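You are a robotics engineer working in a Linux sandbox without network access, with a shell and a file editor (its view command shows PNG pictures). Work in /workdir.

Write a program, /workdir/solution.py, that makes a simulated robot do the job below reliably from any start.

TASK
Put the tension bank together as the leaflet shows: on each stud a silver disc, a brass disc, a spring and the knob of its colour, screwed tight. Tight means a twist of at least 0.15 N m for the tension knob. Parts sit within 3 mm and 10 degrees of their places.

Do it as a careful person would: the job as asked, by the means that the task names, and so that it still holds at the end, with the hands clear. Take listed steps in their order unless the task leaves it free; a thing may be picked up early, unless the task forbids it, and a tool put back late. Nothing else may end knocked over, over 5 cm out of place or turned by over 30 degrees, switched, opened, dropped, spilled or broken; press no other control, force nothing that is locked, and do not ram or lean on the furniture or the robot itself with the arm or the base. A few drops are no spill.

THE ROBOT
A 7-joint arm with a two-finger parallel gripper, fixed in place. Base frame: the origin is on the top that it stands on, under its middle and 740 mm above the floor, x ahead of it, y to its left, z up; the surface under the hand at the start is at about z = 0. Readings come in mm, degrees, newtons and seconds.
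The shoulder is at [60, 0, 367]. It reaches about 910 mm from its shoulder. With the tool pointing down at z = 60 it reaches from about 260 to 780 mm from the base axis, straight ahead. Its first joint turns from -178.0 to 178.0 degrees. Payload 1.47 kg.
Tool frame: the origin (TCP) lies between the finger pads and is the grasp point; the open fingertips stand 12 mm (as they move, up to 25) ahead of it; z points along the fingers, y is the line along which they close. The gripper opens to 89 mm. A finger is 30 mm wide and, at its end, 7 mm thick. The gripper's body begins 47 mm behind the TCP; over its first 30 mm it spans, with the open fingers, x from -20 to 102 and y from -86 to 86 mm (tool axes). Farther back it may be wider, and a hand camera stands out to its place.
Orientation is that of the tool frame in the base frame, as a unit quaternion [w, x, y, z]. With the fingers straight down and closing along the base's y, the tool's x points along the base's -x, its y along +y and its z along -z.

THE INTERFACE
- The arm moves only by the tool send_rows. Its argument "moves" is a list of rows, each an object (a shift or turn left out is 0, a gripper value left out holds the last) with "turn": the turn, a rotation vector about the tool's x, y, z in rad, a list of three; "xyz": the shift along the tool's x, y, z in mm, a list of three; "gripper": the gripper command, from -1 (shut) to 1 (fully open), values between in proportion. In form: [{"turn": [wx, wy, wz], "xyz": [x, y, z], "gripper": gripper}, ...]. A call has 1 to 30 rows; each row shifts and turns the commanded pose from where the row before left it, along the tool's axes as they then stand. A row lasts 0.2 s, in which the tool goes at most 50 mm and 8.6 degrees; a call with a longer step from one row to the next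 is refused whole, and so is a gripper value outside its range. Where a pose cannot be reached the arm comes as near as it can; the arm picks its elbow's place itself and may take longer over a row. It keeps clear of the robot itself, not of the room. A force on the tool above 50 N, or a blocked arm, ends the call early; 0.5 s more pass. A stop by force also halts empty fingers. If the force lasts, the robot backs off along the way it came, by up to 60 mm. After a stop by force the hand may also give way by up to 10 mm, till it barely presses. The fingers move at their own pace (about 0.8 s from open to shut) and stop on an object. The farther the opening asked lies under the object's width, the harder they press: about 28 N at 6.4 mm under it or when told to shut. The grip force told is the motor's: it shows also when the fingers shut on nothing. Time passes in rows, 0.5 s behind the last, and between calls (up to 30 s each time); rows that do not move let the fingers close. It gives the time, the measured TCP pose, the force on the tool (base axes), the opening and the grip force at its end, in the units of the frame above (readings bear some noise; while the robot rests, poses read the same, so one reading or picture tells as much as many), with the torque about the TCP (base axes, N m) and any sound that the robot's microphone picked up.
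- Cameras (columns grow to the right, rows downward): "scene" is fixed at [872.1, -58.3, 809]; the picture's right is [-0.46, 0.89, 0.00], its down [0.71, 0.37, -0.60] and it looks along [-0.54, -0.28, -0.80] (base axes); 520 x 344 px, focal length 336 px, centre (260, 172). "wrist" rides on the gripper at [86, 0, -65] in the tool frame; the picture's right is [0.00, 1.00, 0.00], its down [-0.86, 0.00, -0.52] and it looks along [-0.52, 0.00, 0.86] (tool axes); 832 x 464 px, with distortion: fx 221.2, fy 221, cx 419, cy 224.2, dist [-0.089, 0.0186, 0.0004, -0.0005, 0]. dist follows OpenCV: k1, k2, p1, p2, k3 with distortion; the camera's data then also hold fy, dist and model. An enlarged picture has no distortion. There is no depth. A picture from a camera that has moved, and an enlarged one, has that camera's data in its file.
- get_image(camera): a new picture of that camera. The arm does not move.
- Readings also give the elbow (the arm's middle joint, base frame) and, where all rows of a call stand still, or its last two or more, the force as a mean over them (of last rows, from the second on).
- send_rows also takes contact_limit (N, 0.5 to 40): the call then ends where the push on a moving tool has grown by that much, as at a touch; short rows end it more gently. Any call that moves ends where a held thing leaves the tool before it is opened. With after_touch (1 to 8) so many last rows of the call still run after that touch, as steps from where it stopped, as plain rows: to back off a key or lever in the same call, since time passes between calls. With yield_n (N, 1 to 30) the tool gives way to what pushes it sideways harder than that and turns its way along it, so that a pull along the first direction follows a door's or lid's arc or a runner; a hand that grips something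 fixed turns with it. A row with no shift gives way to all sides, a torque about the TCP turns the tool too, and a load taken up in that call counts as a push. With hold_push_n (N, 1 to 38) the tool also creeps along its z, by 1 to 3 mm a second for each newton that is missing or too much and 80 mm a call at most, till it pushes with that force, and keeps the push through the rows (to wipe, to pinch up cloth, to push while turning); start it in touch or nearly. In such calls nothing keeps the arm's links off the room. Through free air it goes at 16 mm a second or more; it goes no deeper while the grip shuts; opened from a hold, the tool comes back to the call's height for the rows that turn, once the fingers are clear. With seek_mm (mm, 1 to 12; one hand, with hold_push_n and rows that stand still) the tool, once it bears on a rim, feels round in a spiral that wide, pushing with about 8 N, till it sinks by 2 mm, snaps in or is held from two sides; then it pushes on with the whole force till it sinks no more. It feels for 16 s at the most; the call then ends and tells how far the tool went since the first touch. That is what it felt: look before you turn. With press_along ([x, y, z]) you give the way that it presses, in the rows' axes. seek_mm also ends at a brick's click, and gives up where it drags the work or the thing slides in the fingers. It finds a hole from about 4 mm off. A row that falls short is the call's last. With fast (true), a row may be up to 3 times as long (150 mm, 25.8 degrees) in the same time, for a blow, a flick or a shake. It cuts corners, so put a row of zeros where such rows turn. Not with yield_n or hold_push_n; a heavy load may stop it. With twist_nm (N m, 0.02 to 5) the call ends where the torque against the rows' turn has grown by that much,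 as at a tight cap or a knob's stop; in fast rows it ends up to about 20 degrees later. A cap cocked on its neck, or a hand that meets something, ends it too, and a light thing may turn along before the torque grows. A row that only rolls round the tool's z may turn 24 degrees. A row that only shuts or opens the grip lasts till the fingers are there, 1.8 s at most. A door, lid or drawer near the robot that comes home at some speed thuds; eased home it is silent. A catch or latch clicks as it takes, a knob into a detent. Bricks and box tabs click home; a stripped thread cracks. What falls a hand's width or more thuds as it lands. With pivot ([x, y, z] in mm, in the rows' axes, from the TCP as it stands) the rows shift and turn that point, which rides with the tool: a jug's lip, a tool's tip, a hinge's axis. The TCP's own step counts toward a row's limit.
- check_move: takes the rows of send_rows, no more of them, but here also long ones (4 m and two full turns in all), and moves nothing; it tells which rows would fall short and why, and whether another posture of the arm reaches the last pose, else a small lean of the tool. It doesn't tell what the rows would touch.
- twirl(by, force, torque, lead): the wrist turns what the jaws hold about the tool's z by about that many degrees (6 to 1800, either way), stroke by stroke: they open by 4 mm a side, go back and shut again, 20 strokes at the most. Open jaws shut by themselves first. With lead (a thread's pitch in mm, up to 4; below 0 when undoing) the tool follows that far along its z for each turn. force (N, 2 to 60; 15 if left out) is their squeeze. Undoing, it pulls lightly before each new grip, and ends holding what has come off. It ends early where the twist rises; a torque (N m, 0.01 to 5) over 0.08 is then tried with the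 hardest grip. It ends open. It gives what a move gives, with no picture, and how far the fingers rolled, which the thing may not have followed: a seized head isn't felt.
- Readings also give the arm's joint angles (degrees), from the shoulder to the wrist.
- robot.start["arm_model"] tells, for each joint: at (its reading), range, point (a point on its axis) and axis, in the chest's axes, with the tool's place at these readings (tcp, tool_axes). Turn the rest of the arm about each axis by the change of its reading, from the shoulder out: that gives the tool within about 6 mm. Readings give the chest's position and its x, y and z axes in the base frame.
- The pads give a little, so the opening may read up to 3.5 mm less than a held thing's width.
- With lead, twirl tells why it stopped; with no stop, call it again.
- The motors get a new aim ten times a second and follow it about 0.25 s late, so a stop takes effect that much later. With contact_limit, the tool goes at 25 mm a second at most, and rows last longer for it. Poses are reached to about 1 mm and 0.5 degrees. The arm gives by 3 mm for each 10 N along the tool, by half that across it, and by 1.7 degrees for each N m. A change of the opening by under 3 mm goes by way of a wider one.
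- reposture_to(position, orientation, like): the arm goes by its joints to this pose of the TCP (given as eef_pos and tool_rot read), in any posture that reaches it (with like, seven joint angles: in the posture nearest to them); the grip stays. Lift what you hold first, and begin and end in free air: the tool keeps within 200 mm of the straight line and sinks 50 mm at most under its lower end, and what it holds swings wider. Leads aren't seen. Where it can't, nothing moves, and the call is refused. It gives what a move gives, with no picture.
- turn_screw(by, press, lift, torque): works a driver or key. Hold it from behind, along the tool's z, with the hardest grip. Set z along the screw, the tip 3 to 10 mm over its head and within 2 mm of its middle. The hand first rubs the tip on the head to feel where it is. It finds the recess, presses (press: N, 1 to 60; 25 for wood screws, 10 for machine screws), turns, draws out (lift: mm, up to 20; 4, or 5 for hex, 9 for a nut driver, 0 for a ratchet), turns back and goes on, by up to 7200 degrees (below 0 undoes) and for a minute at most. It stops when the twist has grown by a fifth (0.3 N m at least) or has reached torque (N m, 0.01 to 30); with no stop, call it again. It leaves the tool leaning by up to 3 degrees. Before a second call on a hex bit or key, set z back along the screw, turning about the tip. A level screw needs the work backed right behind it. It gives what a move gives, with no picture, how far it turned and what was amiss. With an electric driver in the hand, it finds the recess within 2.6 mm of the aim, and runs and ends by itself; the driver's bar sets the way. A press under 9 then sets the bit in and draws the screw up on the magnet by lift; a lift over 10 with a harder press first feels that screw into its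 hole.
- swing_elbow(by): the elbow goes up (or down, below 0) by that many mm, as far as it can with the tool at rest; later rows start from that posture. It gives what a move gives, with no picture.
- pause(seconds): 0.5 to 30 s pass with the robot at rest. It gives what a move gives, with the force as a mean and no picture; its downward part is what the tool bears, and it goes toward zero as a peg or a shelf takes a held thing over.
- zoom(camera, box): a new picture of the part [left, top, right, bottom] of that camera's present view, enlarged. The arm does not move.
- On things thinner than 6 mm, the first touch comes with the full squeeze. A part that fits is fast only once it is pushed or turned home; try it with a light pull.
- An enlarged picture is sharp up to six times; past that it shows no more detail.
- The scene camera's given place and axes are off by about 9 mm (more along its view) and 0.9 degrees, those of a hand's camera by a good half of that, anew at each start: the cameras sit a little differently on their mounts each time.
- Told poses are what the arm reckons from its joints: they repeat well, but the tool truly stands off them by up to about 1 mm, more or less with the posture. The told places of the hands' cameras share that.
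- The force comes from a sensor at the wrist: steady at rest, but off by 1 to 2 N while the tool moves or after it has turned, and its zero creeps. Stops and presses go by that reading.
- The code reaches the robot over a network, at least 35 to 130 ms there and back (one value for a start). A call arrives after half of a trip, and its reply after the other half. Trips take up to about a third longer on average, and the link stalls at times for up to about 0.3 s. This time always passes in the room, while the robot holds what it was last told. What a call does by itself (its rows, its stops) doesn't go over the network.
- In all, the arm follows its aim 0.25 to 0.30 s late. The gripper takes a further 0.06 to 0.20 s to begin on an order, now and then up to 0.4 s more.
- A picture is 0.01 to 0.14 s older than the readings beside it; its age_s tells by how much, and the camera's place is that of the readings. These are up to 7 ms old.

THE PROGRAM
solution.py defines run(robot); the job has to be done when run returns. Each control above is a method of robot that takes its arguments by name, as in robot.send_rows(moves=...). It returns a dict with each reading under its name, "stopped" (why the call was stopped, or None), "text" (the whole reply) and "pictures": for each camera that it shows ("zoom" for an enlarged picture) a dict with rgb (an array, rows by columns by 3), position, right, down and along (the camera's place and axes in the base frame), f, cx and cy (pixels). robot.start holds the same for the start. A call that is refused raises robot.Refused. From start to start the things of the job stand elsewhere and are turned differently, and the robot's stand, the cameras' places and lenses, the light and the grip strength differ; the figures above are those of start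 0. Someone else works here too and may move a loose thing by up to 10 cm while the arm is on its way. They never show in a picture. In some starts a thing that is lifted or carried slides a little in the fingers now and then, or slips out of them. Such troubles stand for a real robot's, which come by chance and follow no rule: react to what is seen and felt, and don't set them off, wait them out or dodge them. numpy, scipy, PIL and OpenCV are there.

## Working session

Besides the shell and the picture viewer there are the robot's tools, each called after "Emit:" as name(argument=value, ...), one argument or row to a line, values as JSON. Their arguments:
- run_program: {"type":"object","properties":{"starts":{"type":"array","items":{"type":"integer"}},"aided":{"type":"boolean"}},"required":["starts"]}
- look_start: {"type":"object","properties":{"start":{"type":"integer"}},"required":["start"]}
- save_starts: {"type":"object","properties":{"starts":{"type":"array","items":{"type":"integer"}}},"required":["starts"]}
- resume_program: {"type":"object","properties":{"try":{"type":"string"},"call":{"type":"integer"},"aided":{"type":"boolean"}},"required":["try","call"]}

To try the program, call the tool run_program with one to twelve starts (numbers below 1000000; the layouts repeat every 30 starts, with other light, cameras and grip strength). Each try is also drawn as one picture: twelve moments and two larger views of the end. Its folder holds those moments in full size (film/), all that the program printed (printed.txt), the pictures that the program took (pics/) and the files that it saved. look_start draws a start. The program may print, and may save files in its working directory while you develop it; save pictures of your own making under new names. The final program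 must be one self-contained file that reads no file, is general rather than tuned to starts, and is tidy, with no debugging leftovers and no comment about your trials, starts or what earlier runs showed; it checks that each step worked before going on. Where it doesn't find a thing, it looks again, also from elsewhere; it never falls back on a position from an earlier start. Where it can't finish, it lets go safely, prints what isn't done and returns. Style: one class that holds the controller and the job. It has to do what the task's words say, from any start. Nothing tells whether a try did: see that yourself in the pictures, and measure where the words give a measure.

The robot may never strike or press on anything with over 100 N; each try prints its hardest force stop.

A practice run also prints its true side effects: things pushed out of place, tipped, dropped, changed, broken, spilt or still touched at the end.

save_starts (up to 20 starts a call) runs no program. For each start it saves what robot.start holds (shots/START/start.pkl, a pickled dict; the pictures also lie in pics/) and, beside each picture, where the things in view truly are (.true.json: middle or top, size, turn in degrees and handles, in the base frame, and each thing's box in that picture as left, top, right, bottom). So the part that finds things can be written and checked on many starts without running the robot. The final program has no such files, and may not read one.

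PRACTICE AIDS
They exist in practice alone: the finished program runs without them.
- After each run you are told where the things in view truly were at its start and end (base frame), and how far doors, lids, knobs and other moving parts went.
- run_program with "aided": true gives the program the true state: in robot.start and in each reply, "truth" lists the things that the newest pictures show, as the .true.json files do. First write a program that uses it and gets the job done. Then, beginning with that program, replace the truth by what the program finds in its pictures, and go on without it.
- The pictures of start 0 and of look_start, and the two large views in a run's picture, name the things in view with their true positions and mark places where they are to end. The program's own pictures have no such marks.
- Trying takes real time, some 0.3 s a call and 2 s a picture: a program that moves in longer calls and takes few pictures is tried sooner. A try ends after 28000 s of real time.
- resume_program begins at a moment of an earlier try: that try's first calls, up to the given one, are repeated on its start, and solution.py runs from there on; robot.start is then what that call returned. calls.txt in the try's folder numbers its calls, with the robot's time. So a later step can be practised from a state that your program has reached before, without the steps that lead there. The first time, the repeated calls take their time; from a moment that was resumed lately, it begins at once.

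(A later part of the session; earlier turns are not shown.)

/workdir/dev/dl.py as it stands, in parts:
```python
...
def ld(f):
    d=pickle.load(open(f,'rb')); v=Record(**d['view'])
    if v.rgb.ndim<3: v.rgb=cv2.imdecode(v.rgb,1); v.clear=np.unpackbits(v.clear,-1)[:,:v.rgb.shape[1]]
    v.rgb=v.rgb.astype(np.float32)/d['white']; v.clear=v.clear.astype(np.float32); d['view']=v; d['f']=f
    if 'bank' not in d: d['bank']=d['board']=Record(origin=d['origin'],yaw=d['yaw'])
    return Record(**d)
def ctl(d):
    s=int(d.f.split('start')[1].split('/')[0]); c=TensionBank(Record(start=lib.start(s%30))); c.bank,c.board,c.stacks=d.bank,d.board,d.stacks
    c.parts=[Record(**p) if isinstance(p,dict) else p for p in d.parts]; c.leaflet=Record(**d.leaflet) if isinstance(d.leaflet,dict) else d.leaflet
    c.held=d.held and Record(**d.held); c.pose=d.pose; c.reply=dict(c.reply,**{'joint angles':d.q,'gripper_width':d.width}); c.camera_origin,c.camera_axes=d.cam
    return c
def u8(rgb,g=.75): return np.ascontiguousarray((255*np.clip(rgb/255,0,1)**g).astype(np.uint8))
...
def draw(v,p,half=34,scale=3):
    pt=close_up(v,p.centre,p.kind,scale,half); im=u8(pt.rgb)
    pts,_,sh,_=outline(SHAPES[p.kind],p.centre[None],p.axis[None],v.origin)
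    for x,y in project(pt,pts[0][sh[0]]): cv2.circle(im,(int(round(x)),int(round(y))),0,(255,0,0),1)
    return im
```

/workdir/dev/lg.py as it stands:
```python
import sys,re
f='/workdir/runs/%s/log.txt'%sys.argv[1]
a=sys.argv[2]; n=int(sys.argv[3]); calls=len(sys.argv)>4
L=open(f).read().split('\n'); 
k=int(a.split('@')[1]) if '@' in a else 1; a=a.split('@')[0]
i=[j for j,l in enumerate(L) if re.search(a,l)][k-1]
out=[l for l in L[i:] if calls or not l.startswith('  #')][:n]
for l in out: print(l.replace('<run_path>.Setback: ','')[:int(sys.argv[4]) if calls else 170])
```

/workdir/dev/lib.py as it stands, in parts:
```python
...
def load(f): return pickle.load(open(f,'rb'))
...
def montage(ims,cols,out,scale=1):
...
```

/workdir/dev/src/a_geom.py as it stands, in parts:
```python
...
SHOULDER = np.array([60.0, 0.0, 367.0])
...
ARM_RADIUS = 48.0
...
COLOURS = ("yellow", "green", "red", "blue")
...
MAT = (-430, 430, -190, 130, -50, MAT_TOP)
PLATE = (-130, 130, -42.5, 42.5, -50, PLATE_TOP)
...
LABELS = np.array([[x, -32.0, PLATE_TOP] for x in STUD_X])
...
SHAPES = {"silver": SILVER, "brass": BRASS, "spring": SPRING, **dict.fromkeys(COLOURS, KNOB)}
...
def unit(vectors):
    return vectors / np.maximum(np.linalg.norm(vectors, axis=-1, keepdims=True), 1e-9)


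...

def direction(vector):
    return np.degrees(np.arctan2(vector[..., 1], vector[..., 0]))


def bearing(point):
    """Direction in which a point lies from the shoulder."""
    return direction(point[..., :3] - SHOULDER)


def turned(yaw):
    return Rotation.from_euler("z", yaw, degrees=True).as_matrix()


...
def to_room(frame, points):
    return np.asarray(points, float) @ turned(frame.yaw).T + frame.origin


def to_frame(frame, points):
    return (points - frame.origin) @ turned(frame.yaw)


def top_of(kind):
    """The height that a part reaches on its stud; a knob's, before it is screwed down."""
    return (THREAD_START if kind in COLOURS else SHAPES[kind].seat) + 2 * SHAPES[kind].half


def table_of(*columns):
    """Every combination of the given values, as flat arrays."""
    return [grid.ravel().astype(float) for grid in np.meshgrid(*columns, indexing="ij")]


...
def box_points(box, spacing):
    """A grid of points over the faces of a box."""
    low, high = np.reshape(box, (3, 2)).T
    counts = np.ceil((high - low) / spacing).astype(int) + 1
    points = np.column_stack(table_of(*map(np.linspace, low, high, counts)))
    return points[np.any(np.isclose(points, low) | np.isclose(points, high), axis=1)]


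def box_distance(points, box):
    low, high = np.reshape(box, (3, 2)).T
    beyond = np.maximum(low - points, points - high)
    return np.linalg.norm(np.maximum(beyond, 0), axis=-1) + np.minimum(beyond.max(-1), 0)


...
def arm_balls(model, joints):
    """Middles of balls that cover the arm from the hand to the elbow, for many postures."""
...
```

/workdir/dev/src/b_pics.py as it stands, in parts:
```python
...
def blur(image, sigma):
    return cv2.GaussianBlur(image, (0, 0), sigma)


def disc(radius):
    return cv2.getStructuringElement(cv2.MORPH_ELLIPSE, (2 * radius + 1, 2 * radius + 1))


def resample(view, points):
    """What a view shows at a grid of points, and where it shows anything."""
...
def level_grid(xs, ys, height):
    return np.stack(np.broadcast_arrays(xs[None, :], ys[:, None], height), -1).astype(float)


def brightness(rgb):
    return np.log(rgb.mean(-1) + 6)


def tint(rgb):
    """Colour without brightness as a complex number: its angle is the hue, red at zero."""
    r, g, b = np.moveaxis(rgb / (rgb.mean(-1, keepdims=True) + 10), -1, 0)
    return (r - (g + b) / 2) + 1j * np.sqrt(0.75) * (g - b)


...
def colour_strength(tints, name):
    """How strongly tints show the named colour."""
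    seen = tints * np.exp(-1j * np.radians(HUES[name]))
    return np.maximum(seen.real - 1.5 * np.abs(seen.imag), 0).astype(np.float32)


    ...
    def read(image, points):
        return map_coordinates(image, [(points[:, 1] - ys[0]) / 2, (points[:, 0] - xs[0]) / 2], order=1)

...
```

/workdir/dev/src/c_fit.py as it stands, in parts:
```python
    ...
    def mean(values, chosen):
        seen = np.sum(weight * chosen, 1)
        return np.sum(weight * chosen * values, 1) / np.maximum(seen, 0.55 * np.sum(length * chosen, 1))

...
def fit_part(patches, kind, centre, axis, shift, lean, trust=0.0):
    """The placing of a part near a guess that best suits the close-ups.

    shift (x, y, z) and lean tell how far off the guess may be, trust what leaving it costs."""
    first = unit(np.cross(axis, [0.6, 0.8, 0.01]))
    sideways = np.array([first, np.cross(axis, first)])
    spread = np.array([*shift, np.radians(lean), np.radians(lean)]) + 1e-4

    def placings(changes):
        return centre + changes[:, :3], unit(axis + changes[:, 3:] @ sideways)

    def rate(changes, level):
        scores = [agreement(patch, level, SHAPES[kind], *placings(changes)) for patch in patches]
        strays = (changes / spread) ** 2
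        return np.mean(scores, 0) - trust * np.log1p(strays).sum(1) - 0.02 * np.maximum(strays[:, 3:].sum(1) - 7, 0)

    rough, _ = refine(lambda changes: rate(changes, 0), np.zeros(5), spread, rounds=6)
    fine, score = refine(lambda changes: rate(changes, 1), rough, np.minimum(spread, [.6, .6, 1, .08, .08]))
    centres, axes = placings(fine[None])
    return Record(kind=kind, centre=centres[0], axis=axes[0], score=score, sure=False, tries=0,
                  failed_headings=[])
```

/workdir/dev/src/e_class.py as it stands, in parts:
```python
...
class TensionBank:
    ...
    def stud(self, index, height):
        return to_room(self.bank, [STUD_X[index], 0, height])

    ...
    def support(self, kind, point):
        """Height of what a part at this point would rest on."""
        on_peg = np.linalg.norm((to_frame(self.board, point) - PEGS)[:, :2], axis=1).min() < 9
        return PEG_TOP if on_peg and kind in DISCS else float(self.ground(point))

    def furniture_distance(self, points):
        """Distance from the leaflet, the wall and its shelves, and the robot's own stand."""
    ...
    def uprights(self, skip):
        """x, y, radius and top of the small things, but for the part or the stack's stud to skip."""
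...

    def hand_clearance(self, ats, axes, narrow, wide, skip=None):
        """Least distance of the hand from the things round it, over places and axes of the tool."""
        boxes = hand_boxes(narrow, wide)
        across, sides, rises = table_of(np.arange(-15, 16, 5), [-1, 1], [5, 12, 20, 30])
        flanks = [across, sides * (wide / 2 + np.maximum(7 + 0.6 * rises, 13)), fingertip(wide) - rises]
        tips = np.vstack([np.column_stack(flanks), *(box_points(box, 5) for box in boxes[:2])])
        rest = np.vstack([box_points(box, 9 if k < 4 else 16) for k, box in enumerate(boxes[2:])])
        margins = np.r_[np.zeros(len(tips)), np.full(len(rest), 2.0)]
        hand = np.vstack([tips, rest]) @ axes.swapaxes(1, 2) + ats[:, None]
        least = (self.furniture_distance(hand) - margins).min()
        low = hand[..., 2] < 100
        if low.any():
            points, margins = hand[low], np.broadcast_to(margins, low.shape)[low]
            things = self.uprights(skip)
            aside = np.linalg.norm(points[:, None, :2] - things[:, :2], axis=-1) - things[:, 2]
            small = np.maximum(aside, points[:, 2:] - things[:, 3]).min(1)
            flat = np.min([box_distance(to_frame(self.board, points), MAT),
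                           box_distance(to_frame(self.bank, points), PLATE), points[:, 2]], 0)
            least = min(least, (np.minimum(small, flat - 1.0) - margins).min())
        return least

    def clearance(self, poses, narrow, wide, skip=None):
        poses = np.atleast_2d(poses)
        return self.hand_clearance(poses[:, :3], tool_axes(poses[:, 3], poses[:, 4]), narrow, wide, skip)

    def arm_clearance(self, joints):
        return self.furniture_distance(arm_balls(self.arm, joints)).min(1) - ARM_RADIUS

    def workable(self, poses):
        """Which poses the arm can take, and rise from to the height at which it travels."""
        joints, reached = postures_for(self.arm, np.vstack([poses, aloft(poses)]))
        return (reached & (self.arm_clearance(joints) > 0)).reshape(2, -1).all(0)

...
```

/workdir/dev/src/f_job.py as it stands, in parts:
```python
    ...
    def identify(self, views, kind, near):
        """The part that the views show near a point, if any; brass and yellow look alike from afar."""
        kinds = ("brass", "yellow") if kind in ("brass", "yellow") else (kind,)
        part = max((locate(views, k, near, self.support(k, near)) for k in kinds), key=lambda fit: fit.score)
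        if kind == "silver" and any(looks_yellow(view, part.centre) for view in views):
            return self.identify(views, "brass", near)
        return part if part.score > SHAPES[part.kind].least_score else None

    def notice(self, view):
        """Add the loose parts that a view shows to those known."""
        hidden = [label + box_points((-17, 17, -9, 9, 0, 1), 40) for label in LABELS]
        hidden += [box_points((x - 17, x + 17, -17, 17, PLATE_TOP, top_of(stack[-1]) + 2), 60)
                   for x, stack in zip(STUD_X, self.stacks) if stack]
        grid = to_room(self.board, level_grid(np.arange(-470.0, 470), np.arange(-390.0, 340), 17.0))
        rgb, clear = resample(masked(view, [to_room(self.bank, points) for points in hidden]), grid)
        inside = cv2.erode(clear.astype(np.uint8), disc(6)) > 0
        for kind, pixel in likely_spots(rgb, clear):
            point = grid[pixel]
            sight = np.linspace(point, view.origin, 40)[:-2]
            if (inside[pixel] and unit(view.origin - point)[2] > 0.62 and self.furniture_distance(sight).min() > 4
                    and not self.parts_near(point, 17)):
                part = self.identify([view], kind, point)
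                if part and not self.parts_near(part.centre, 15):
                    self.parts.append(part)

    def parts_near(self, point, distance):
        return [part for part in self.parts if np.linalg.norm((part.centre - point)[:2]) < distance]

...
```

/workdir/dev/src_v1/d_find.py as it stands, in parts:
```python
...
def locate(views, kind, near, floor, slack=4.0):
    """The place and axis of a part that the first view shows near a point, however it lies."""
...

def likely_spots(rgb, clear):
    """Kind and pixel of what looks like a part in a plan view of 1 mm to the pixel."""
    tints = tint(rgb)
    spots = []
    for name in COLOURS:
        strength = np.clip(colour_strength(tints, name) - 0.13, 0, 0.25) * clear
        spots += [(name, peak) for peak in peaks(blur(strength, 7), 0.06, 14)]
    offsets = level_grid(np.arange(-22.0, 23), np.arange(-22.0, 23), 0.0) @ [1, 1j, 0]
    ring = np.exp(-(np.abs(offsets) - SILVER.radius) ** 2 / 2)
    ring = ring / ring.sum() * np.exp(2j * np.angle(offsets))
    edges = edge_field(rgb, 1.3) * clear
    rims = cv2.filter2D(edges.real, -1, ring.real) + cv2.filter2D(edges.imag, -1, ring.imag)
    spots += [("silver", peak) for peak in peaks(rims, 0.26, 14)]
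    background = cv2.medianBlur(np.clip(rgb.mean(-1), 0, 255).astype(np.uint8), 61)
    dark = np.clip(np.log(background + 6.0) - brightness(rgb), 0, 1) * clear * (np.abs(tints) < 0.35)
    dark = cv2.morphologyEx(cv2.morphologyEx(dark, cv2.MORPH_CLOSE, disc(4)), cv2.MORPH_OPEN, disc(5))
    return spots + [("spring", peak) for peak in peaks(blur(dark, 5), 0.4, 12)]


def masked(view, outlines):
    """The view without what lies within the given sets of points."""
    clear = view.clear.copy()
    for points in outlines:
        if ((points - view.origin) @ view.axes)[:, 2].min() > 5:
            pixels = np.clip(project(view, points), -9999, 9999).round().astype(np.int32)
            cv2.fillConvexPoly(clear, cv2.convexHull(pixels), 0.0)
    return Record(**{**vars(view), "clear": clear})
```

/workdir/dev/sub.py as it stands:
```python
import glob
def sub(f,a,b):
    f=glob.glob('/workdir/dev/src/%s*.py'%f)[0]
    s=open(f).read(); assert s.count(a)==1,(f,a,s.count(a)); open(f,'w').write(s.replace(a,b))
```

View /workdir/dev/m.png

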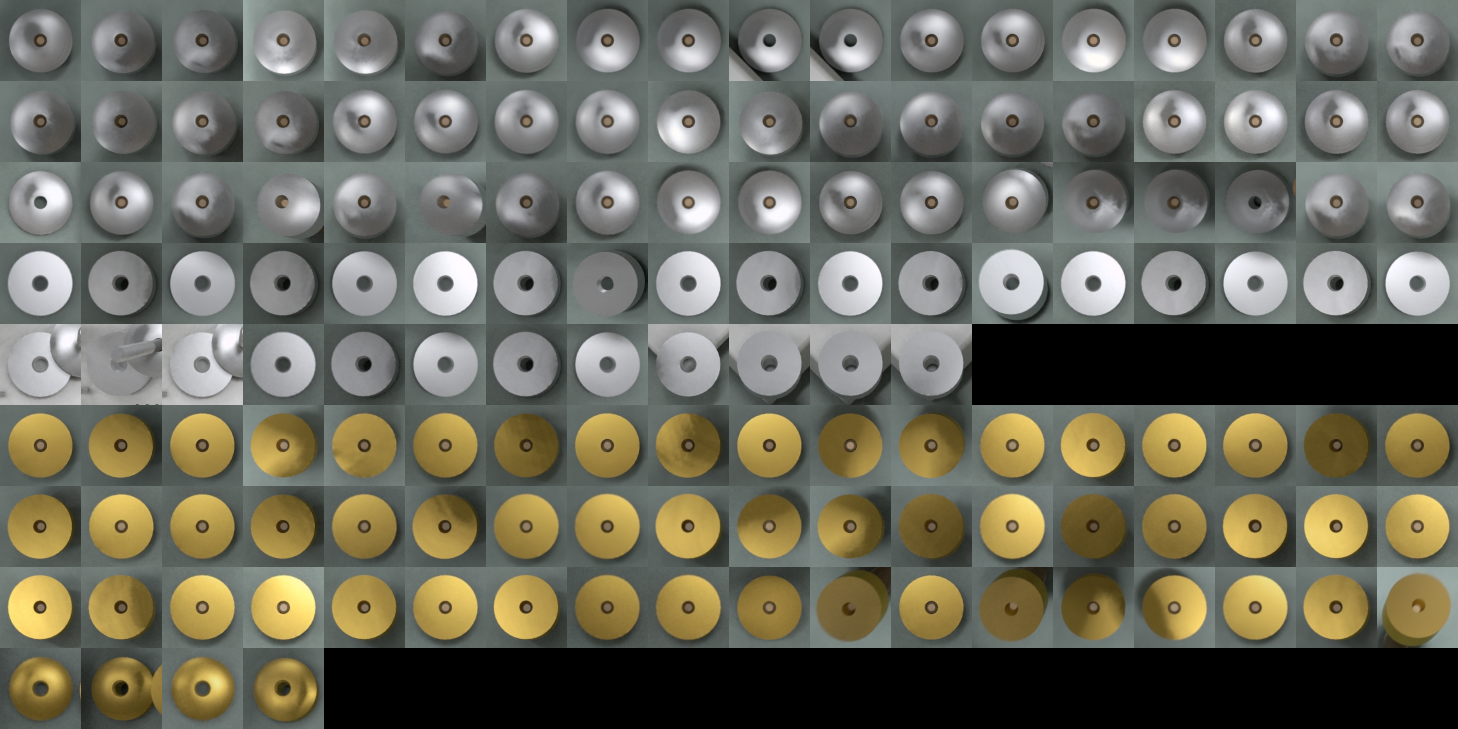

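```bash
cd /workdir && export OMP_NUM_THREADS=1 OPENBLAS_NUM_THREADS=1 && python3 - <<'E'
exec(open('dev/dl.py').read())
o=pickle.load(open('dev/dome.pkl','rb'))
xy=level_grid(np.arange(-20,20.1,.5),np.arange(-20,20.1,.5),0.)[...,:2]; r=np.linalg.norm(xy,axis=-1)
ring=(r>5.5)&(r<13.5)
for tag in ('examine','pick'):
  for k in ('silver','brass'):
    for dome in (True,False):
        F=[]
        for x in o:
            if x[1]==tag and x[2]==k and (((x[3]>90)==(k=='brass'))==dome):
                b=blur(brightness(x[4]),1.0); m=ring&x[5]
                A=np.c_[xy[m],np.ones(m.sum())]; res=b[m]-A@np.linalg.lstsq(A,b[m],rcond=None)[0]
                gy,gx=np.gradient(b,.5); g=np.hypot(gx,gy)[m]
                F.append([b[m].std(),res.std(),np.median(np.abs(res)),np.median(g),np.percentile(g,30)])
        F=np.array(F)*100
        print(tag,k,'dome' if dome else 'flat',len(F),' | '.join('%.1f %.1f %.1f'%tuple(np.percentile(F[:,i],[0,50,100])) for i in range(5)))
E
```

```text
examine silver dome 106 21.3 28.6 43.0 | 14.1 19.8 25.6 | 9.9 13.7 18.0 | 3.8 6.5 8.4 | 1.8 4.8 5.9
examine silver flat 9 9.6 11.2 18.5 | 1.2 1.7 17.9 | 0.8 1.2 11.0 | 1.4 1.5 2.0 | 1.1 1.3 1.5
examine brass dome 2 30.2 31.8 33.4 | 20.6 21.1 21.6 | 12.7 13.6 14.5 | 8.9 8.9 9.0 | 5.9 6.2 6.4
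examine brass flat 86 8.2 14.3 43.8 | 0.9 2.2 14.4 | 0.6 1.5 12.8 | 1.3 2.0 2.9 | 0.8 1.7 2.3
pick silver dome 97 14.6 30.9 40.7 | 6.4 14.3 22.5 | 4.0 9.4 17.2 | 2.4 5.3 9.3 | 1.5 3.5 7.7
pick silver flat 21 3.3 8.7 12.2 | 1.3 4.2 8.2 | 0.7 2.2 4.5 | 0.6 1.3 1.7 | 0.4 0.9 1.4
pick brass dome 2 20.9 25.2 29.5 | 19.7 20.5 21.3 | 12.5 12.9 13.4 | 8.6 9.1 9.6 | 5.7 6.1 6.4
pick brass flat 85 3.2 15.2 38.9 | 1.0 3.6 15.8 | 0.7 2.1 10.4 | 0.8 2.1 5.0 | 0.6 1.5 2.9
```

```bash
cd /workdir && export OMP_NUM_THREADS=1 OPENBLAS_NUM_THREADS=1 && python3 - <<'E'
exec(open('dev/dl.py').read())
o=pickle.load(open('dev/dome.pkl','rb'))
xy=level_grid(np.arange(-20,20.1,.5),np.arange(-20,20.1,.5),0.)[...,:2]; r=np.linalg.norm(xy,axis=-1)
ring=(r>6.5)&(r<13)
for tag in ('examine','pick'):
  for k in ('silver','brass'):
    for dome in (True,False):
        F=[];N=[]
        for x in o:
            if x[1]==tag and x[2]==k and (((x[3]>90)==(k=='brass'))==dome):
                f=[]
                for sg in (1.,2.):
                    b=blur(brightness(x[4]),sg); m=ring&x[5]
                    gy,gx=np.gradient(b,.5); g=(gx+1j*gy)[m]; e=np.abs(g-np.median(g.real)-1j*np.median(g.imag))
                    f+=[np.median(e),np.percentile(e,25)]
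                F.append(f); N.append(x[0])
        F=np.array(F)*100
        print(tag,k,'dome' if dome else 'flat',len(F),' | '.join('%.1f %.1f %.1f %.1f %.1f'%tuple(np.percentile(F[:,i],[0,5,50,95,100])) for i in range(4)), N[F[:,2].argmin() if dome else F[:,2].argmax()][5:])
E
```

```text
examine silver dome 106 2.8 3.9 5.0 6.3 7.5 | 1.2 2.0 2.8 3.5 3.9 | 3.1 3.8 4.9 6.6 7.7 | 1.3 1.8 2.7 3.6 3.7 015_start12/v024.pkl
examine silver flat 9 0.5 0.5 0.7 1.1 1.1 | 0.3 0.3 0.4 0.6 0.6 | 0.4 0.4 0.6 0.9 1.0 | 0.3 0.3 0.4 0.5 0.5 017_start19/v039.pkl
examine brass dome 2 6.8 6.9 7.3 7.8 7.9 | 3.8 3.8 4.1 4.3 4.3 | 6.2 6.3 6.8 7.3 7.3 | 3.3 3.4 3.6 3.8 3.8 017_start3/v061.pkl
examine brass flat 86 0.4 0.5 0.8 1.8 2.2 | 0.3 0.3 0.5 1.2 1.4 | 0.3 0.3 0.5 1.8 2.1 | 0.2 0.2 0.4 1.2 1.5 017_start7/v049.pkl
pick silver dome 97 2.1 2.7 4.5 6.5 8.5 | 1.4 1.5 2.6 3.7 6.1 | 2.0 2.5 4.3 6.5 8.1 | 1.2 1.3 2.5 3.8 6.0 017_start7/v028.pkl
pick silver flat 21 0.4 0.4 1.0 1.3 1.3 | 0.2 0.2 0.6 0.8 0.8 | 0.4 0.4 0.8 1.2 1.2 | 0.2 0.2 0.5 0.7 0.9 017_start15/v024.pkl
pick brass dome 2 7.6 7.6 8.1 8.5 8.5 | 4.5 4.5 4.8 5.1 5.2 | 7.0 7.1 7.5 7.9 7.9 | 4.2 4.2 4.6 4.9 4.9 017_start3/v071.pkl
pick brass flat 85 0.3 0.7 1.3 3.5 4.0 | 0.2 0.5 0.8 2.1 3.1 | 0.3 0.5 1.0 3.4 4.1 | 0.2 0.3 0.6 2.1 3.2 015_start12/v038.pkl
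```

```bash
cd /workdir && python3 dev/lg.py 017_start19 "CHAOS drop spring" 34 | cut -c1-150; echo; python3 dev/lg.py 017_start7 "MOUNT silver 3" 40 | cut -c1-150
```

```text
CHAOS drop spring
 pic 81 examine [256 131 120 35 -5]
A spring [289.7 155.5 16.0] ax[0.00 0.00 1.00] s0.59 TRUE cone spring d[0.3 0.5 0.0] tilt 0
GRASP spring [289.7 155.5 16.0] ax[0.00 0.00 1.00] s0.59 [291.2 156.6 35.9 35.4 -4.9] 40 True TRUE cone spring d[0.3 0.5 0.0] tilt 0
 pic 82 pick [291 157 74 35 -5]
GRASP spring [289.4 155.5 16.0] ax[0.00 0.00 1.00] s0.59 [290.9 156.5 35.9 35.4 -4.9] 40 False TRUE cone spring d[0.6 0.5 0.0] tilt 0
SETBACK chaos
 pic 83 scan [272 182 180 42 10]
MOUNT spring 1
 pic 84 examine [293 221 109 44 5]
A spring [335.9 269.9 18.4] ax[0.07 -0.99 0.13] s0.57 TRUE cone spring d[0.1 -0.9 -2.4] tilt 101
SETBACK found no way to take a spring
MOUNT spring 1
 pic 85 examine [484 156 106 21 5]
 pic 86 scan [479 154 180 21 10]
SETBACK a spring is not where it was
MOUNT spring 1
 pic 87 examine [293 221 109 44 5]
A spring [335.7 270.0 18.4] ax[0.08 -0.98 0.16] s0.57 TRUE cone spring d[0.3 -1.0 -2.4] tilt 101
GRASP spring [335.7 270.0 18.4] ax[0.08 -0.98 0.16] s0.57 [339.5 263.7 44.5 119.4 45.0] 32 True TRUE cone spring d[0.3 -1.0 -2.4] tilt 101
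 pic 88 pick [340 264 82 119 45]
SETBACK found no way to take a spring
MOUNT spring 1
 pic 89 examine [542 162 108 19 5]
 pic 90 scan [538 161 180 19 10]
SETBACK a spring is not where it was
MOUNT spring 1
 pic 91 examine [481 156 108 21 5]
 pic 92 scan [476 154 180 21 10]
SETBACK a spring is not where it was
MOUNT spring 1
 pic 93 examine [293 221 110 44 5]
A spring [335.8 269.9 18.4] ax[0.07 -0.99 0.13] s0.57 TRUE cone spring d[0.2 -0.9 -2.4] tilt 101
SETBACK found no way to take a spring

MOUNT silver 3
CHAOS drop silver
 pic 34 scan [290 -333 155 -9 10]
 pic 35 scan [478 -304 155 -35 10]
 pic 36 scan [191 -272 155 -111 10]
 pic 37 scan [-26 -284 155 -58 10]
 pic 38 scan [634 -313 155 -28 10]
 pic 39 scan [322 -80 156 -65 10]
 pic 40 scan [479 -169 155 24 10]
 pic 41 scan [239 -72 143 -140 20]
 pic 42 scan [96 -171 142 151 20]
 pic 43 scan [642 -173 156 28 10]
 pic 44 scan [316 -463 155 -61 10]
 pic 45 scan [526 -452 156 -87 10]
 pic 46 scan [115 -449 142 -53 20]
 pic 47 scan [13 -451 156 -95 10]
 pic 48 scan [670 -431 142 -79 20]
MOUNT brass 0
CHAOS drop brass
 pic 49 examine [84 -363 124 -85 5]
A brass [94.9 -419.7 18.5] ax[0.00 0.00 1.00] s0.66 TRUE upper tension disc d[0.1 -0.3 0.5] tilt 0
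GRASP brass [94.9 -419.7 18.5] ax[0.00 0.00 1.00] s0.66 [94.8 -418.2 37.0 -85.0 5.1] 50 True TRUE upper tension disc d[0.1 -0.3 0.5] tilt 0
 pic 50 pick [95 -418 75 -85 5]
GRASP brass [94.7 -419.7 18.5] ax[0.00 0.00 1.00] s0.66 [94.6 -418.1 37.0 -85.0 5.1] 50 False TRUE upper tension disc d[0.3 -0.3 0.5] tilt 0
SETBACK chaos
 pic 51 scan [197 -332 195 -66 10]
MOUNT brass 0
 pic 52 examine [141 -366 124 -76 5]
A brass [159.5 -419.6 18.5] ax[0.00 0.00 1.00] s0.62 TRUE upper tension disc d[0.5 -0.4 0.5] tilt 0
GRASP brass [159.5 -419.6 18.5] ax[0.00 0.00 1.00] s0.62 [159.2 -418.1 37.0 -76.4 4.9] 50 True TRUE upper tension disc d[0.5 -0.4 0.5] tilt 0
 pic 53 pick [159 -418 75 -76 5]
GRASP brass [159.4 -419.9 18.5] ax[0.00 0.00 1.00] s0.62 [159.1 -418.4 37.0 -76.4 4.9] 50 False TRUE upper tension disc d[0.6 -0.1 0.5] tilt 0
 pic 54 thread_on [452 -334 127 -85 5]
HOLD brass [-0.5 -0.0 19.0] ax[0.08 -0.00 -1.00] s0.00 -> brass [-1.0 0.1 19.2] ax[0.07 -0.01 -1.00] s0.00 [0.63 0.44 0.44 0.23 0.29 0.61 0.45 0.42 0.
SHIFT True [0, 2] [-0.06 -0.16 0.00] total [-0.1 0.6 0.0] 0.00
HOLE brass 2 [-1.00 0.75]
 pic 55 foot_on_stud [452 -335 127 -85 5]
 pic 56 foot_on_stud [434 -346 150 10 -15]
 pic 57 foot_on_stud [445 -315 150 -91 -15]
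SITS brass None views 3 [0.38 0.37]
```

```bash
cd /workdir && export OMP_NUM_THREADS=1 OPENBLAS_NUM_THREADS=1 && python3 - <<'E'
exec(open('dev/dl.py').read())
ims=[]
for s,n in ((19,83),(19,84),(19,85),(19,89),(7,34),(7,35),(7,55),(7,57)):
    d=ld('runs/017_start%d/v%03d.pkl'%(s,n)); im=cv2.resize(u8(d.view.rgb),(832,464)); ims.append(im)
    if n in(83,89): print([(p.kind,p.centre,round(p.score,2)) for p in d.parts],[(u['name'],u['centre'],u.get('tilt')) for u in d.truth if 'spring' in u['name']])
montage(ims,2,'dev/m.png',0.8)
E
```

```text
[('yellow', array([368.72, 258.41,  16.  ]), 0.73), ('green', array([354.56, 180.59,  16.  ]), 0.64), ('red', array([691.53, 129.2 ,   8.  ]), 0.76), ('blue', array([687.69, 536.93,   8.  ]), 0.72), ('yellow', array([467.7 , 345.82,  38.82]), 0.65)] [('cone spring', [543.0, 182.0, 16.0], 180), ('cone spring', [336.0, 269.0, 16.0], 101), ('cone spring', [298.0, 335.0, 46.0], 0)]
[('yellow', array([368.72, 258.41,  16.  ]), 0.73), ('green', array([354.56, 180.59,  16.  ]), 0.64), ('red', array([691.53, 129.2 ,   8.  ]), 0.76), ('blue', array([687.69, 536.93,   8.  ]), 0.72), ('yellow', array([467.7 , 345.82,  38.82]), 0.65), ('spring', array([335.92, 269.88,  19.53]), 0.57), ('spring', array([601.51, 188.46,  17.74]), 0.47)] [('cone spring', [543.0, 182.0, 16.0], 180), ('cone spring', [336.0, 269.0, 16.0], 101), ('cone spring', [601.0, 189.0, 16.0], 180), ('cone spring', [298.0, 335.0, 46.0], 0)]
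```

View /workdir/dev/m.png

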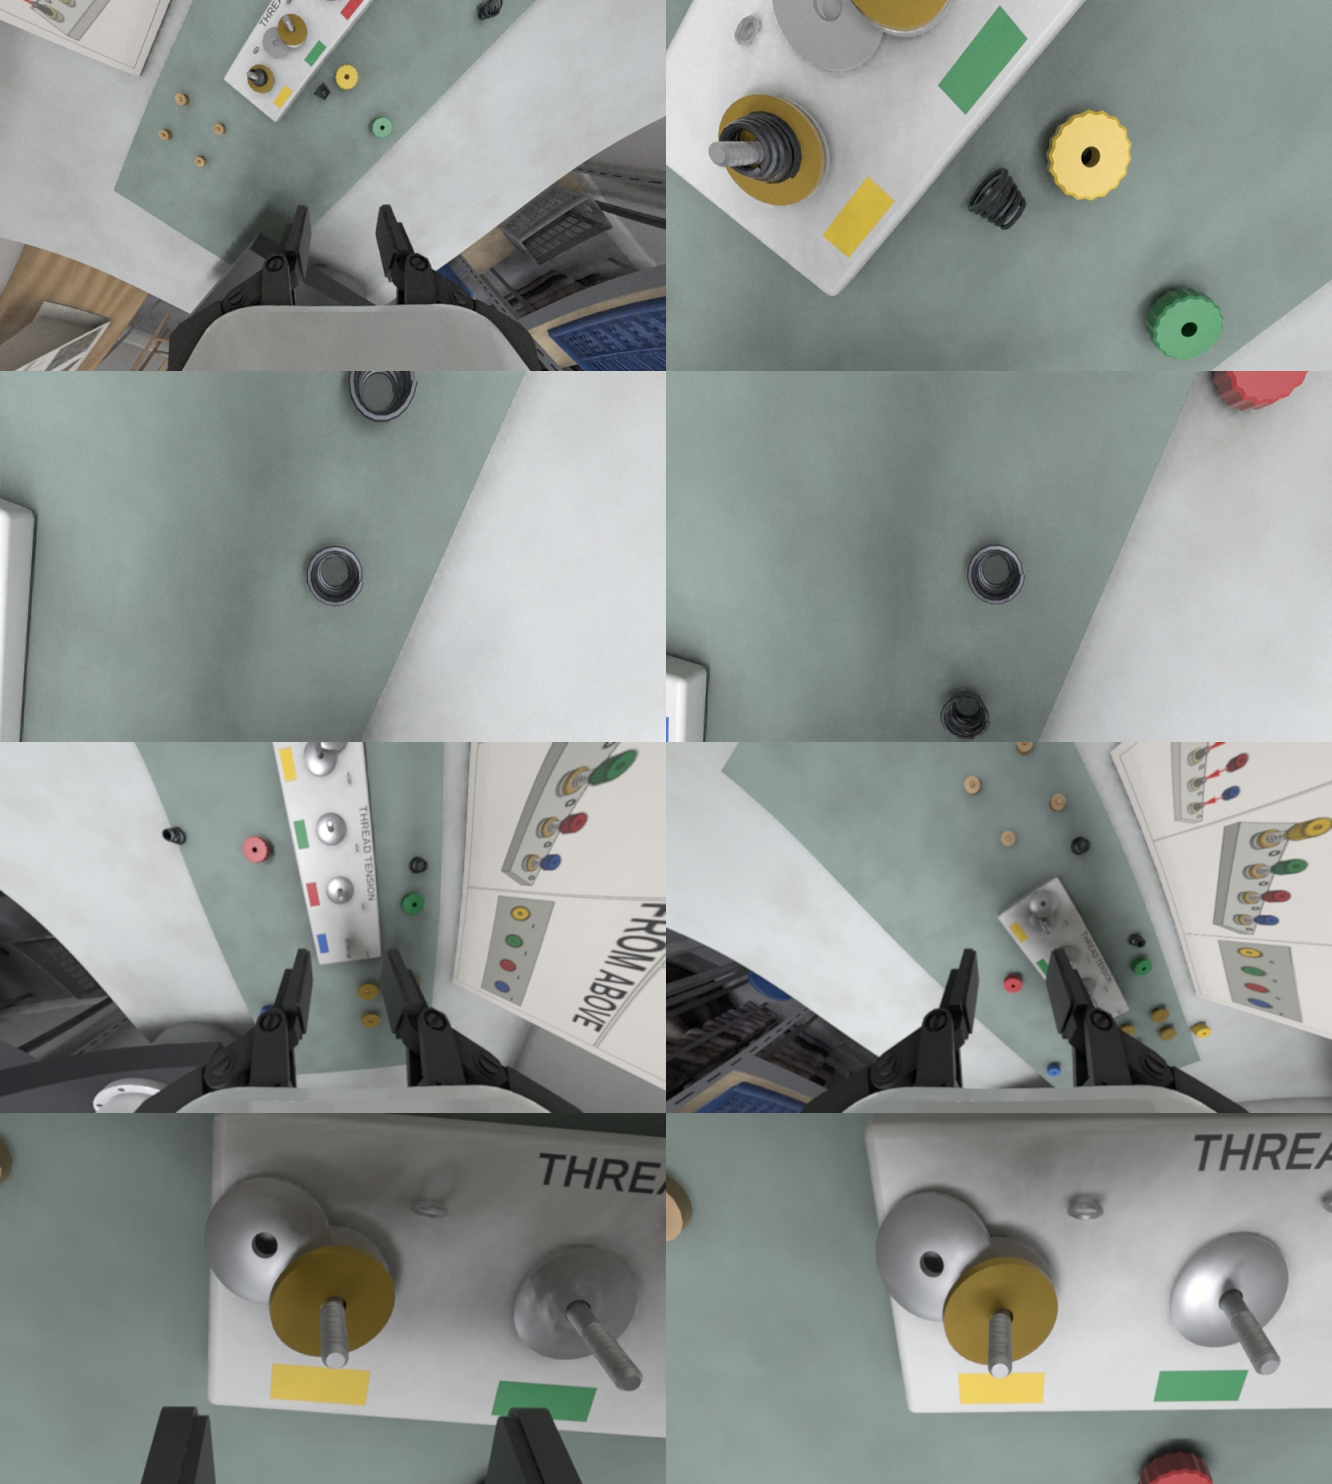

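```bash
cd /workdir && export OMP_NUM_THREADS=1 OPENBLAS_NUM_THREADS=1 && cat > dev/t_odd.py <<'E'
exec(open('dev/dl.py').read())
ims=[]
for f in sorted(glob.glob('runs/01[567]*/v*.pkl')):
    d=pickle.load(open(f,'rb'))
    if d['tag'] not in ('examine','pick') or not d['truth']: continue
    c=d['centre']; u=min(d['truth'],key=lambda u:np.linalg.norm(np.array(u['centre'])-c))
    t=u.get('tilt') or 0
    if 'disc' in u['name'] or np.linalg.norm(np.array(u['centre'])-c)>10 or t<120: continue
    d=ld(f); kind='spring' if 'spring' in u['name'] else min(d.parts,key=lambda p:np.linalg.norm(p.centre-c)).kind
    C=ctl(d); p=locate([d.view],kind,c,C.support(kind,c))
    print(f[5:],d.tag,kind,t,p.axis,'%.2f'%p.score); ims.append(draw(d.view,p))
montage(ims,8,'dev/m.png',1)
E
python3 dev/t_odd.py
```

```text
017_start19/v085.pkl examine spring 180 [-0. -0.  1.] 0.33
017_start19/v089.pkl examine spring 180 [ 0. -0.  1.] 0.34
017_start19/v091.pkl examine spring 180 [ 0.04  0.39 -0.92] 0.42
```

View /workdir/dev/m.png

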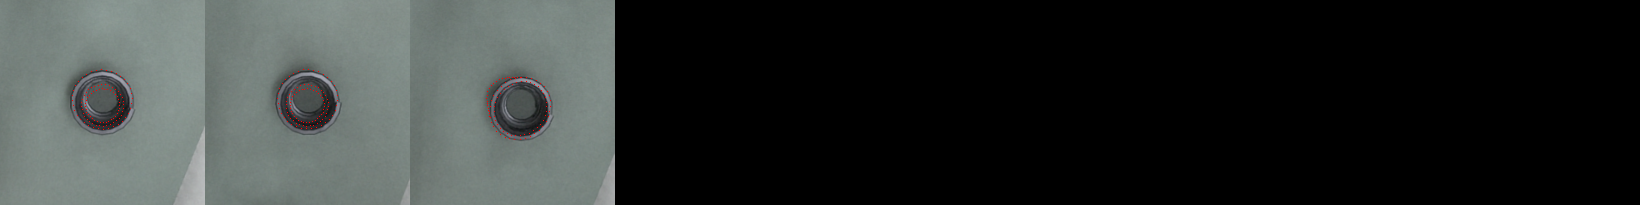

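```bash
cd /workdir && export OMP_NUM_THREADS=1 OPENBLAS_NUM_THREADS=1 && cp -r dev/src dev/src_017 && grep -h "leant on" runs/01[0-6]*/log.txt | cut -c1-220 | head -5; python3 - <<'E'
exec(open('/workdir/dev/sub.py').read())
sub('e_class','''    def hand_clearance(self''','''    def distance(self, points, skip=None):
        """Distance from the furniture and, for points that are low, from the work and the table."""
        distances = self.furniture_distance(points)
        near = points[..., 2] < top_of("red") + ARM_RADIUS
        low, things = points[near], self.uprights(skip)
        aside = np.linalg.norm(low[:, None, :2] - things[:, :2], axis=-1) - things[:, 2]
        small = np.maximum(aside, low[:, 2:] - things[:, 3]).min(1)
        flat = np.min([box_distance(to_frame(self.board, low), MAT),
                       box_distance(to_frame(self.bank, low), PLATE), low[:, 2]], 0)
        distances[near] = np.min([distances[near], small, flat - 1.0], 0)
        return distances

    def hand_clearance(self''')
s=open('dev/src/e_class.py').read()
a=s.index("        least = (self.furniture_distance(hand) - margins).min()"); b=s.index("    def clearance(")
s=s[:a]+"        return (self.distance(hand, skip) - margins).min()\n\n"+s[b:]
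s=s.replace("return self.furniture_distance(arm_balls(self.arm, joints)).min(1) - ARM_RADIUS","return self.distance(arm_balls(self.arm, joints)).min(1) - ARM_RADIUS")
open('dev/src/e_class.py','w').write(s)
exec(open('dev/dl.py').read())
d=ld('runs/017_start29/v%03d.pkl'%20); C=ctl(d)
for r in (330,420,520,620):
    spot=SHOULDER*[1,1,0]+turned(bearing(C.stud(1,0)))@[r,0,0]
    C.parts=[]; C.bank=Record(origin=np.array([2000.,0,0]),yaw=0); C.board=Record(origin=np.array([3000.,0,0]),yaw=0); C.furniture_distance=lambda p: np.full(p.shape[:-1],999.)
    print('r',r)
    for tw in (0,30,45,60,75,90,120,150):
        row=[]
        for t in (-55,-45,55,60,65,70,75,80,90):
            zs=np.arange(20,120,5.); poses=np.column_stack([np.tile(spot[:2],(len(zs),1)),zs,np.full(len(zs),bearing(spot)+tw),np.full(len(zs),t)])
            ok=C.workable(poses); row.append('%4d'%zs[ok][0] if ok.any() else '   -')
        print('  tw%4d'%tw,*row)
E
```

```text
  #72 swing_elbow t88 [320.6 192.4 119.8] q [63 20 -35 134 -153 -27 149] w88.8 F [2.2 0.2 0.2] out of reach, approached as far as the arm can: row 1 | the forearm leant on something, up to 23 N
  #73 send_rows t89 [320.6 191.9 120.1] q [64 20 -35 134 -153 -27 150] w88.8 F [2.2 0.2 0.0] the forearm leant on something, up to 24 N
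  #74 send_rows t90 [320.6 191.9 120.1] q [64 20 -35 134 -153 -27 150] w88.8 F [2.1 0.2 0.0] the forearm leant on something, up to 24 N
  #76 send_rows t92 [295.2 142.8 120.5] q [48 12 -26 143 -157 -24 113] w88.8 F [1.9 0.0 -0.1] the forearm leant on something, up to 24 N
  #238 send_rows t302 [318.9 197.1 121.3] q [67 21 -38 134 -150 -27 147] w44.9 F [-0.1 0.3 -0.3] the forearm leant on something, up to 6 NTraceback (most recent call last):
  File "<stdin>", line 21, in <module>
  File "<string>", line 7, in ld
FileNotFoundError: [Errno 2] No such file or directory: 'runs/017_start29/v020.pkl'
```

```bash
cd /workdir && export OMP_NUM_THREADS=1 OPENBLAS_NUM_THREADS=1 && grep -l "leant on" runs/01[0-6]*/log.txt; python3 - <<'E'
exec(open('dev/dl.py').read())
d=ld('runs/017_start3/v%03d.pkl'%20); C=ctl(d)
for r in (330,430,530,630):
    spot=SHOULDER*[1,1,0]+turned(0)@[r,0,0]
    C.parts=[]; C.bank=Record(origin=np.array([2000.,0,0]),yaw=0); C.board=Record(origin=np.array([3000.,0,0]),yaw=0); C.furniture_distance=lambda p: np.full(p.shape[:-1],999.)
    print('r',r,'    -55  -45   55   60   65   70   75   80   90')
    for tw in (0,30,45,60,75,90,120,150):
        row=[]
        for t in (-55,-45,55,60,65,70,75,80,90):
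            zs=np.arange(20,120,5.); poses=np.column_stack([np.tile(spot[:2],(len(zs),1)),zs,np.full(len(zs),bearing(spot)+tw),np.full(len(zs),t)])
            ok=C.workable(poses); row.append('%4d'%zs[ok][0] if ok.any() else '   -')
        print('  tw%4d'%tw,*row)
E
```

```text
runs/013_start1/log.txt
r 330     -55  -45   55   60   65   70   75   80   90
  tw   0   20   20    -    -    -    -    -    -    -
  tw  30   20   20   20   75    -    -    -    -    -
  tw  45   20   20   20   20   85    -    -    -    -
  tw  60   20   20    -    -   20   20   20   25   50
  tw  75   20   20    -    -    -    -    -    -    -
  tw  90   20   20    -    -    -    -    -    -    -
  tw 120    -    -    -    -    -    -    -    -    -
  tw 150   20   20    -    -    -    -    -    -    -
r 430     -55  -45   55   60   65   70   75   80   90
  tw   0   20   20   20   95    -    -    -    -    -
  tw  30   20   20   20   20   50    -    -    -    -
  tw  45   20   20   20   20   35  115    -    -    -
  tw  60   20   20    -    -    -    -    -   25   50
  tw  75   20   20   20   20   20   20   20    -    -
  tw  90   20   20   20   20   20   20   20   25   50
  tw 120    -    -   20   20   20   20   20   25   50
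  tw 150    -    -    -    -    -    -   60  115    -
r 530     -55  -45   55   60   65   70   75   80   90
  tw   0    -    -   20   20   20   40    -    -    -
  tw  30    -   20   20   20   20   40   85    -    -
  tw  45   55   20   20    -    -   35    -    -    -
  tw  60   20   20    -    -    -    -    -    -    -
  tw  75   20   20   20   20   20   20   20   25   50
  tw  90   20   20   20   20   20   20   20   25   50
  tw 120    -   20   20   20   30   80    -    -    -
  tw 150    -    -    -    -    -    -    -    -    -
r 630     -55  -45   55   60   65   70   75   80   90
  tw   0    -    -   20   20   20   40   60   85    -
  tw  30    -    -   20   20   20   35   55   80    -
  tw  45    -    -   20    -    -    -   45   70    -
  tw  60    -    -   20   20   20   20   20   25   50
  tw  75    -   20   20   20   20   20   20   25   50
  tw  90   20   20   20   20   20   25   55   85    -
  tw 120   20   20    -    -    -    -    -    -    -
  tw 150  110   20    -    -    -    -    -    -    -
```

```bash
cd /workdir && export OMP_NUM_THREADS=1 OPENBLAS_NUM_THREADS=1 && grep -h "^SURVEY" runs/01[567]*/log.txt | sort | uniq -c; cat > dev/t_lab.py <<'E'
exec(open('dev/dl.py').read())
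S=[]
fs=sorted(glob.glob('runs/01[67]*/v*.pkl'))
n=0
for f in fs:
    d=pickle.load(open(f,'rb'))
    if d['tag'] not in ('scan',): continue
    n+=1
    if n%5: continue
    d=ld(f); C=ctl(d); view=d.view
    grid = to_room(C.bank, level_grid(np.arange(-170.0, 170), np.arange(-110.0, 80), 17.0))
    rgb, clear = resample(view, grid); inside = cv2.erode(clear.astype(np.uint8), disc(6)) > 0
    for kind,pixel in likely_spots(rgb,clear):
        point=grid[pixel]; at=view.origin+(point-view.origin)*(view.origin[2]-28)/(view.origin[2]-17)
        dist=np.linalg.norm(to_room(C.bank,LABELS)-at,axis=1)
        if dist.min()<14 and inside[pixel] and unit(view.origin - point)[2] > 0.62:
            if min(np.linalg.norm((np.array(u['centre'])-at)[:2]) for u in d.truth if 'disc' in u['name'] or 'spring' in u['name'] or 'knob' in u['name'])<18: continue
            kinds = ("brass", "yellow") if kind in ("brass", "yellow") else (kind,)
            for k in kinds:
                p=locate([view],k,point,C.support(k,point)); S.append((k,p.score))
for k in SHAPES:
    s=[b for a,b in S if a==k]
    if s: print(k,len(s),np.percentile(s,[50,90,100]))
E
time python3 dev/t_lab.py
```

```text
     21 SURVEY blue brass brass brass brass green red silver silver silver silver spring spring spring spring yellow
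      2 SURVEY blue brass brass brass green red silver silver silver silver silver spring spring spring spring yellow
      2 SURVEY blue brass brass brass green red silver silver silver silver spring spring spring spring yellow yellow
silver 2 [0.38 0.46 0.48]
brass 22 [0.28 0.52 0.64]
yellow 22 [0.53 0.55 0.65]
green 32 [0.49 0.54 0.56]
red 35 [0.55 0.58 0.64]
blue 34 [0.53 0.62 0.65]
real	1m2.615s
user	1m2.316s
sys	0m0.200s
```

```bash
cd /workdir && export OMP_NUM_THREADS=1 OPENBLAS_NUM_THREADS=1 && python3 - <<'E'
exec(open('/workdir/dev/sub.py').read())
# --- pictures
sub('d_find','''    return Record(**{**vars(view), "clear": clear})
''','''    return Record(**{**vars(view), "clear": clear})


def without_labels(view, bank):
    """The view without the bank's labels, but with whatever lies on them."""
    clear, tints = view.clear.copy(), tint(view.rgb)
    for label, name in zip(LABELS, COLOURS):
        around = masked(view, [to_room(bank, label + box_points((-17, 17, -9, 9, 0, 1), 40))]).clear == 0
        coloured = cv2.dilate((colour_strength(tints, name) > 0.1).astype(np.uint8), disc(2)) > 0
        clear[around & coloured] = 0
    return Record(**{**vars(view), "clear": clear})
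''')
sub('d_find','''def likely_spots(''','''def side_up(view, part):
    """A disc's axis, pointed by the face that a view shows: the shading of a dome curves, that of a flat does not."""
    facing = part.axis * np.sign(part.axis @ (view.origin - part.centre))
    steps = np.arange(-17, 17.1, 0.5)
    grid = level_grid(steps, steps, 2.0)
    rgb, clear = resample(view, grid @ np.vstack([square_to(facing), facing]) + part.centre)
    face = np.abs(np.linalg.norm(grid[..., :2], axis=-1) - 9.75) < 3.25
    slopes = np.stack(np.gradient(blur(brightness(rgb), 2), 0.5), -1)[face & clear]
    curving = np.median(np.linalg.norm(slopes - np.median(slopes, 0), axis=1)) if len(slopes) else np.nan
    upside_down = curving < 0.018 if part.kind == "silver" else curving > 0.04
    return -facing if upside_down else facing


def likely_spots(''')
sub('c_fit','''    first = unit(np.cross(axis, [0.6, 0.8, 0.01]))
    sideways = np.array([first, np.cross(axis, first)])
''','''    sideways = square_to(axis)
''')
sub('a_geom','''def direction(vector):''','''def square_to(axis):
    """Two directions square to an axis and to each other."""
    first = unit(np.cross(axis, [0.6, 0.8, 0.01]))
    return np.array([first, np.cross(axis, first)])


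def direction(vector):''')
sub('a_geom','''def box_distance(''','''def drum_points(place, radius, low, high):
    """Points round both ends of an upright cylinder."""
    turns, heights = table_of(np.linspace(0, 2 * np.pi, 20), [low, high])
    return np.column_stack([place[0] + radius * np.cos(turns), place[1] + radius * np.sin(turns), heights])


def box_distance(''')
s=open('dev/src/f_job.py').read()
a=s.index("        hidden = [label + box_points"); b=s.index("    def parts_near(")
s=s[:a]+'''        stacked = [drum_points(self.stud(index, 0), SHAPES[kind].radius + 2, SHAPES[kind].seat, top_of(kind) + 1)
                   for index, stack in enumerate(self.stacks) for kind in stack]
        grid = to_room(self.board, level_grid(np.arange(-470.0, 470), np.arange(-390.0, 340), 17.0))
        inside = cv2.erode(resample(view, grid)[1].astype(np.uint8), disc(6)) > 0
        view = masked(without_labels(view, self.bank), stacked)
        for kind, pixel in likely_spots(*resample(view, grid)):
            point = grid[pixel]
            sight = np.linspace(point, view.origin, 40)[:-2]
            if (inside[pixel] and unit(view.origin - point)[2] > 0.62 and self.furniture_distance(sight).min() > 4
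                    and not self.parts_near(point, 17)):
                part = self.identify([view], kind, point)
                if part and not self.parts_near(part.centre, 15):
                    self.parts.append(part)

'''+s[b:]
open('dev/src/f_job.py','w').write(s)
E
cat > dev/t_notice.py <<'E'
exec(open('dev/dl.py').read())
import sys
fs=sorted(glob.glob(sys.argv[1]+'/v*.pkl')); half=int(sys.argv[2]); n=0; tot=0; ims=[]
for f in fs:
    d=pickle.load(open(f,'rb'))
    if d['tag'] not in ('scan','examine') or not d['truth']: continue
    n+=1
    if n%2!=half: continue
    d=ld(f); C=ctl(d); C.parts=[]
    T=[u for u in d.truth if 'disc' in u['name'] or 'spring' in u['name'] or 'knob' in u['name']]
    onplate=lambda p: box_distance(to_frame(C.bank,np.array(p,float))*[1,1,0],PLATE)<25
    loose=[u for u in T if min(np.linalg.norm((C.stud(i,0)-u['centre'])[:2]) for i in range(4))>3]
    if not (resample(d.view,to_room(C.bank,level_grid(np.arange(-130.,130,5),np.arange(-40.,40,5),28.)))[1].mean()>.2): continue
    C.parts=[Record(centre=np.array(u['centre'],float),kind='x') for u in loose if not onplate(u['centre'])]; k=len(C.parts)
    C.notice(d.view); tot+=1
    for p in C.parts[k:]:
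        e=min([np.linalg.norm((p.centre-u['centre'])[:2]) for u in loose]+[99])
        if e>8: print('PHANTOM',f[5:],d.tag,p.kind,to_frame(C.bank,p.centre).round(),p.axis,'%.2f'%p.score); ims.append(draw(d.view,p))
    for u in loose:
        c=np.array(u['centre'],float)
        if onplate(c) and not C.parts_near(c,10) and resample(d.view,level_grid(np.arange(-12.,13,3),np.arange(-12.,13,3),0.)+c)[1].all() and unit(d.view.origin-c)[2]>.75:
            print('MISSED',f[5:],d.tag,u['name'],to_frame(C.bank,c).round(),u.get('tilt'),'%.0f'%np.linalg.norm(d.view.origin-c))
print('views',tot)
if ims: montage(ims[:40],8,'dev/m%d.png'%half,1)
E
(python3 dev/t_notice.py 'runs/01[567]*' 0 > dev/o0.txt 2>&1 & python3 dev/t_notice.py 'runs/01[567]*' 1 > dev/o1.txt 2>&1; wait); cat dev/o0.txt dev/o1.txt | cut -c1-130 | sort | head -90
```

```text
MISSED 017_start19/v041.pkl scan lower tension disc [-52.   9.  31.] 180 206
MISSED 017_start19/v066.pkl scan lower tension disc [-52.  10.  31.] 180 257
MISSED 017_start19/v090.pkl scan upper tension disc [75.  9. 31.] 180 317
MISSED 017_start3/v029.pkl scan lower tension disc [-78.  24.  36.] 22 236
MISSED 017_start3/v034.pkl examine lower tension disc [-77.  24.  36.] 22 169
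MISSED 017_start4/v031.pkl examine lower tension disc [-1. 30. 35.] 18 169
MISSED 017_start6/v034.pkl examine lower tension disc [-122.   40.   31.] 180 175
MISSED 017_start7/v029.pkl scan lower tension disc [-115.   12.   34.] 12 236
MISSED 017_start7/v035.pkl scan lower tension disc [-115.   12.   34.] 12 208
MISSED 017_start7/v058.pkl scan lower tension disc [-115.   12.   34.] 12 196
PHANTOM 017_start19/v073.pkl scan yellow [82.  2. 41.] [ 0.42 -0.45 -0.79] 0.49
PHANTOM 017_start19/v086.pkl scan yellow [78.  1. 39.] [-0.16  0.18  0.97] 0.55
views 136
views 146
```

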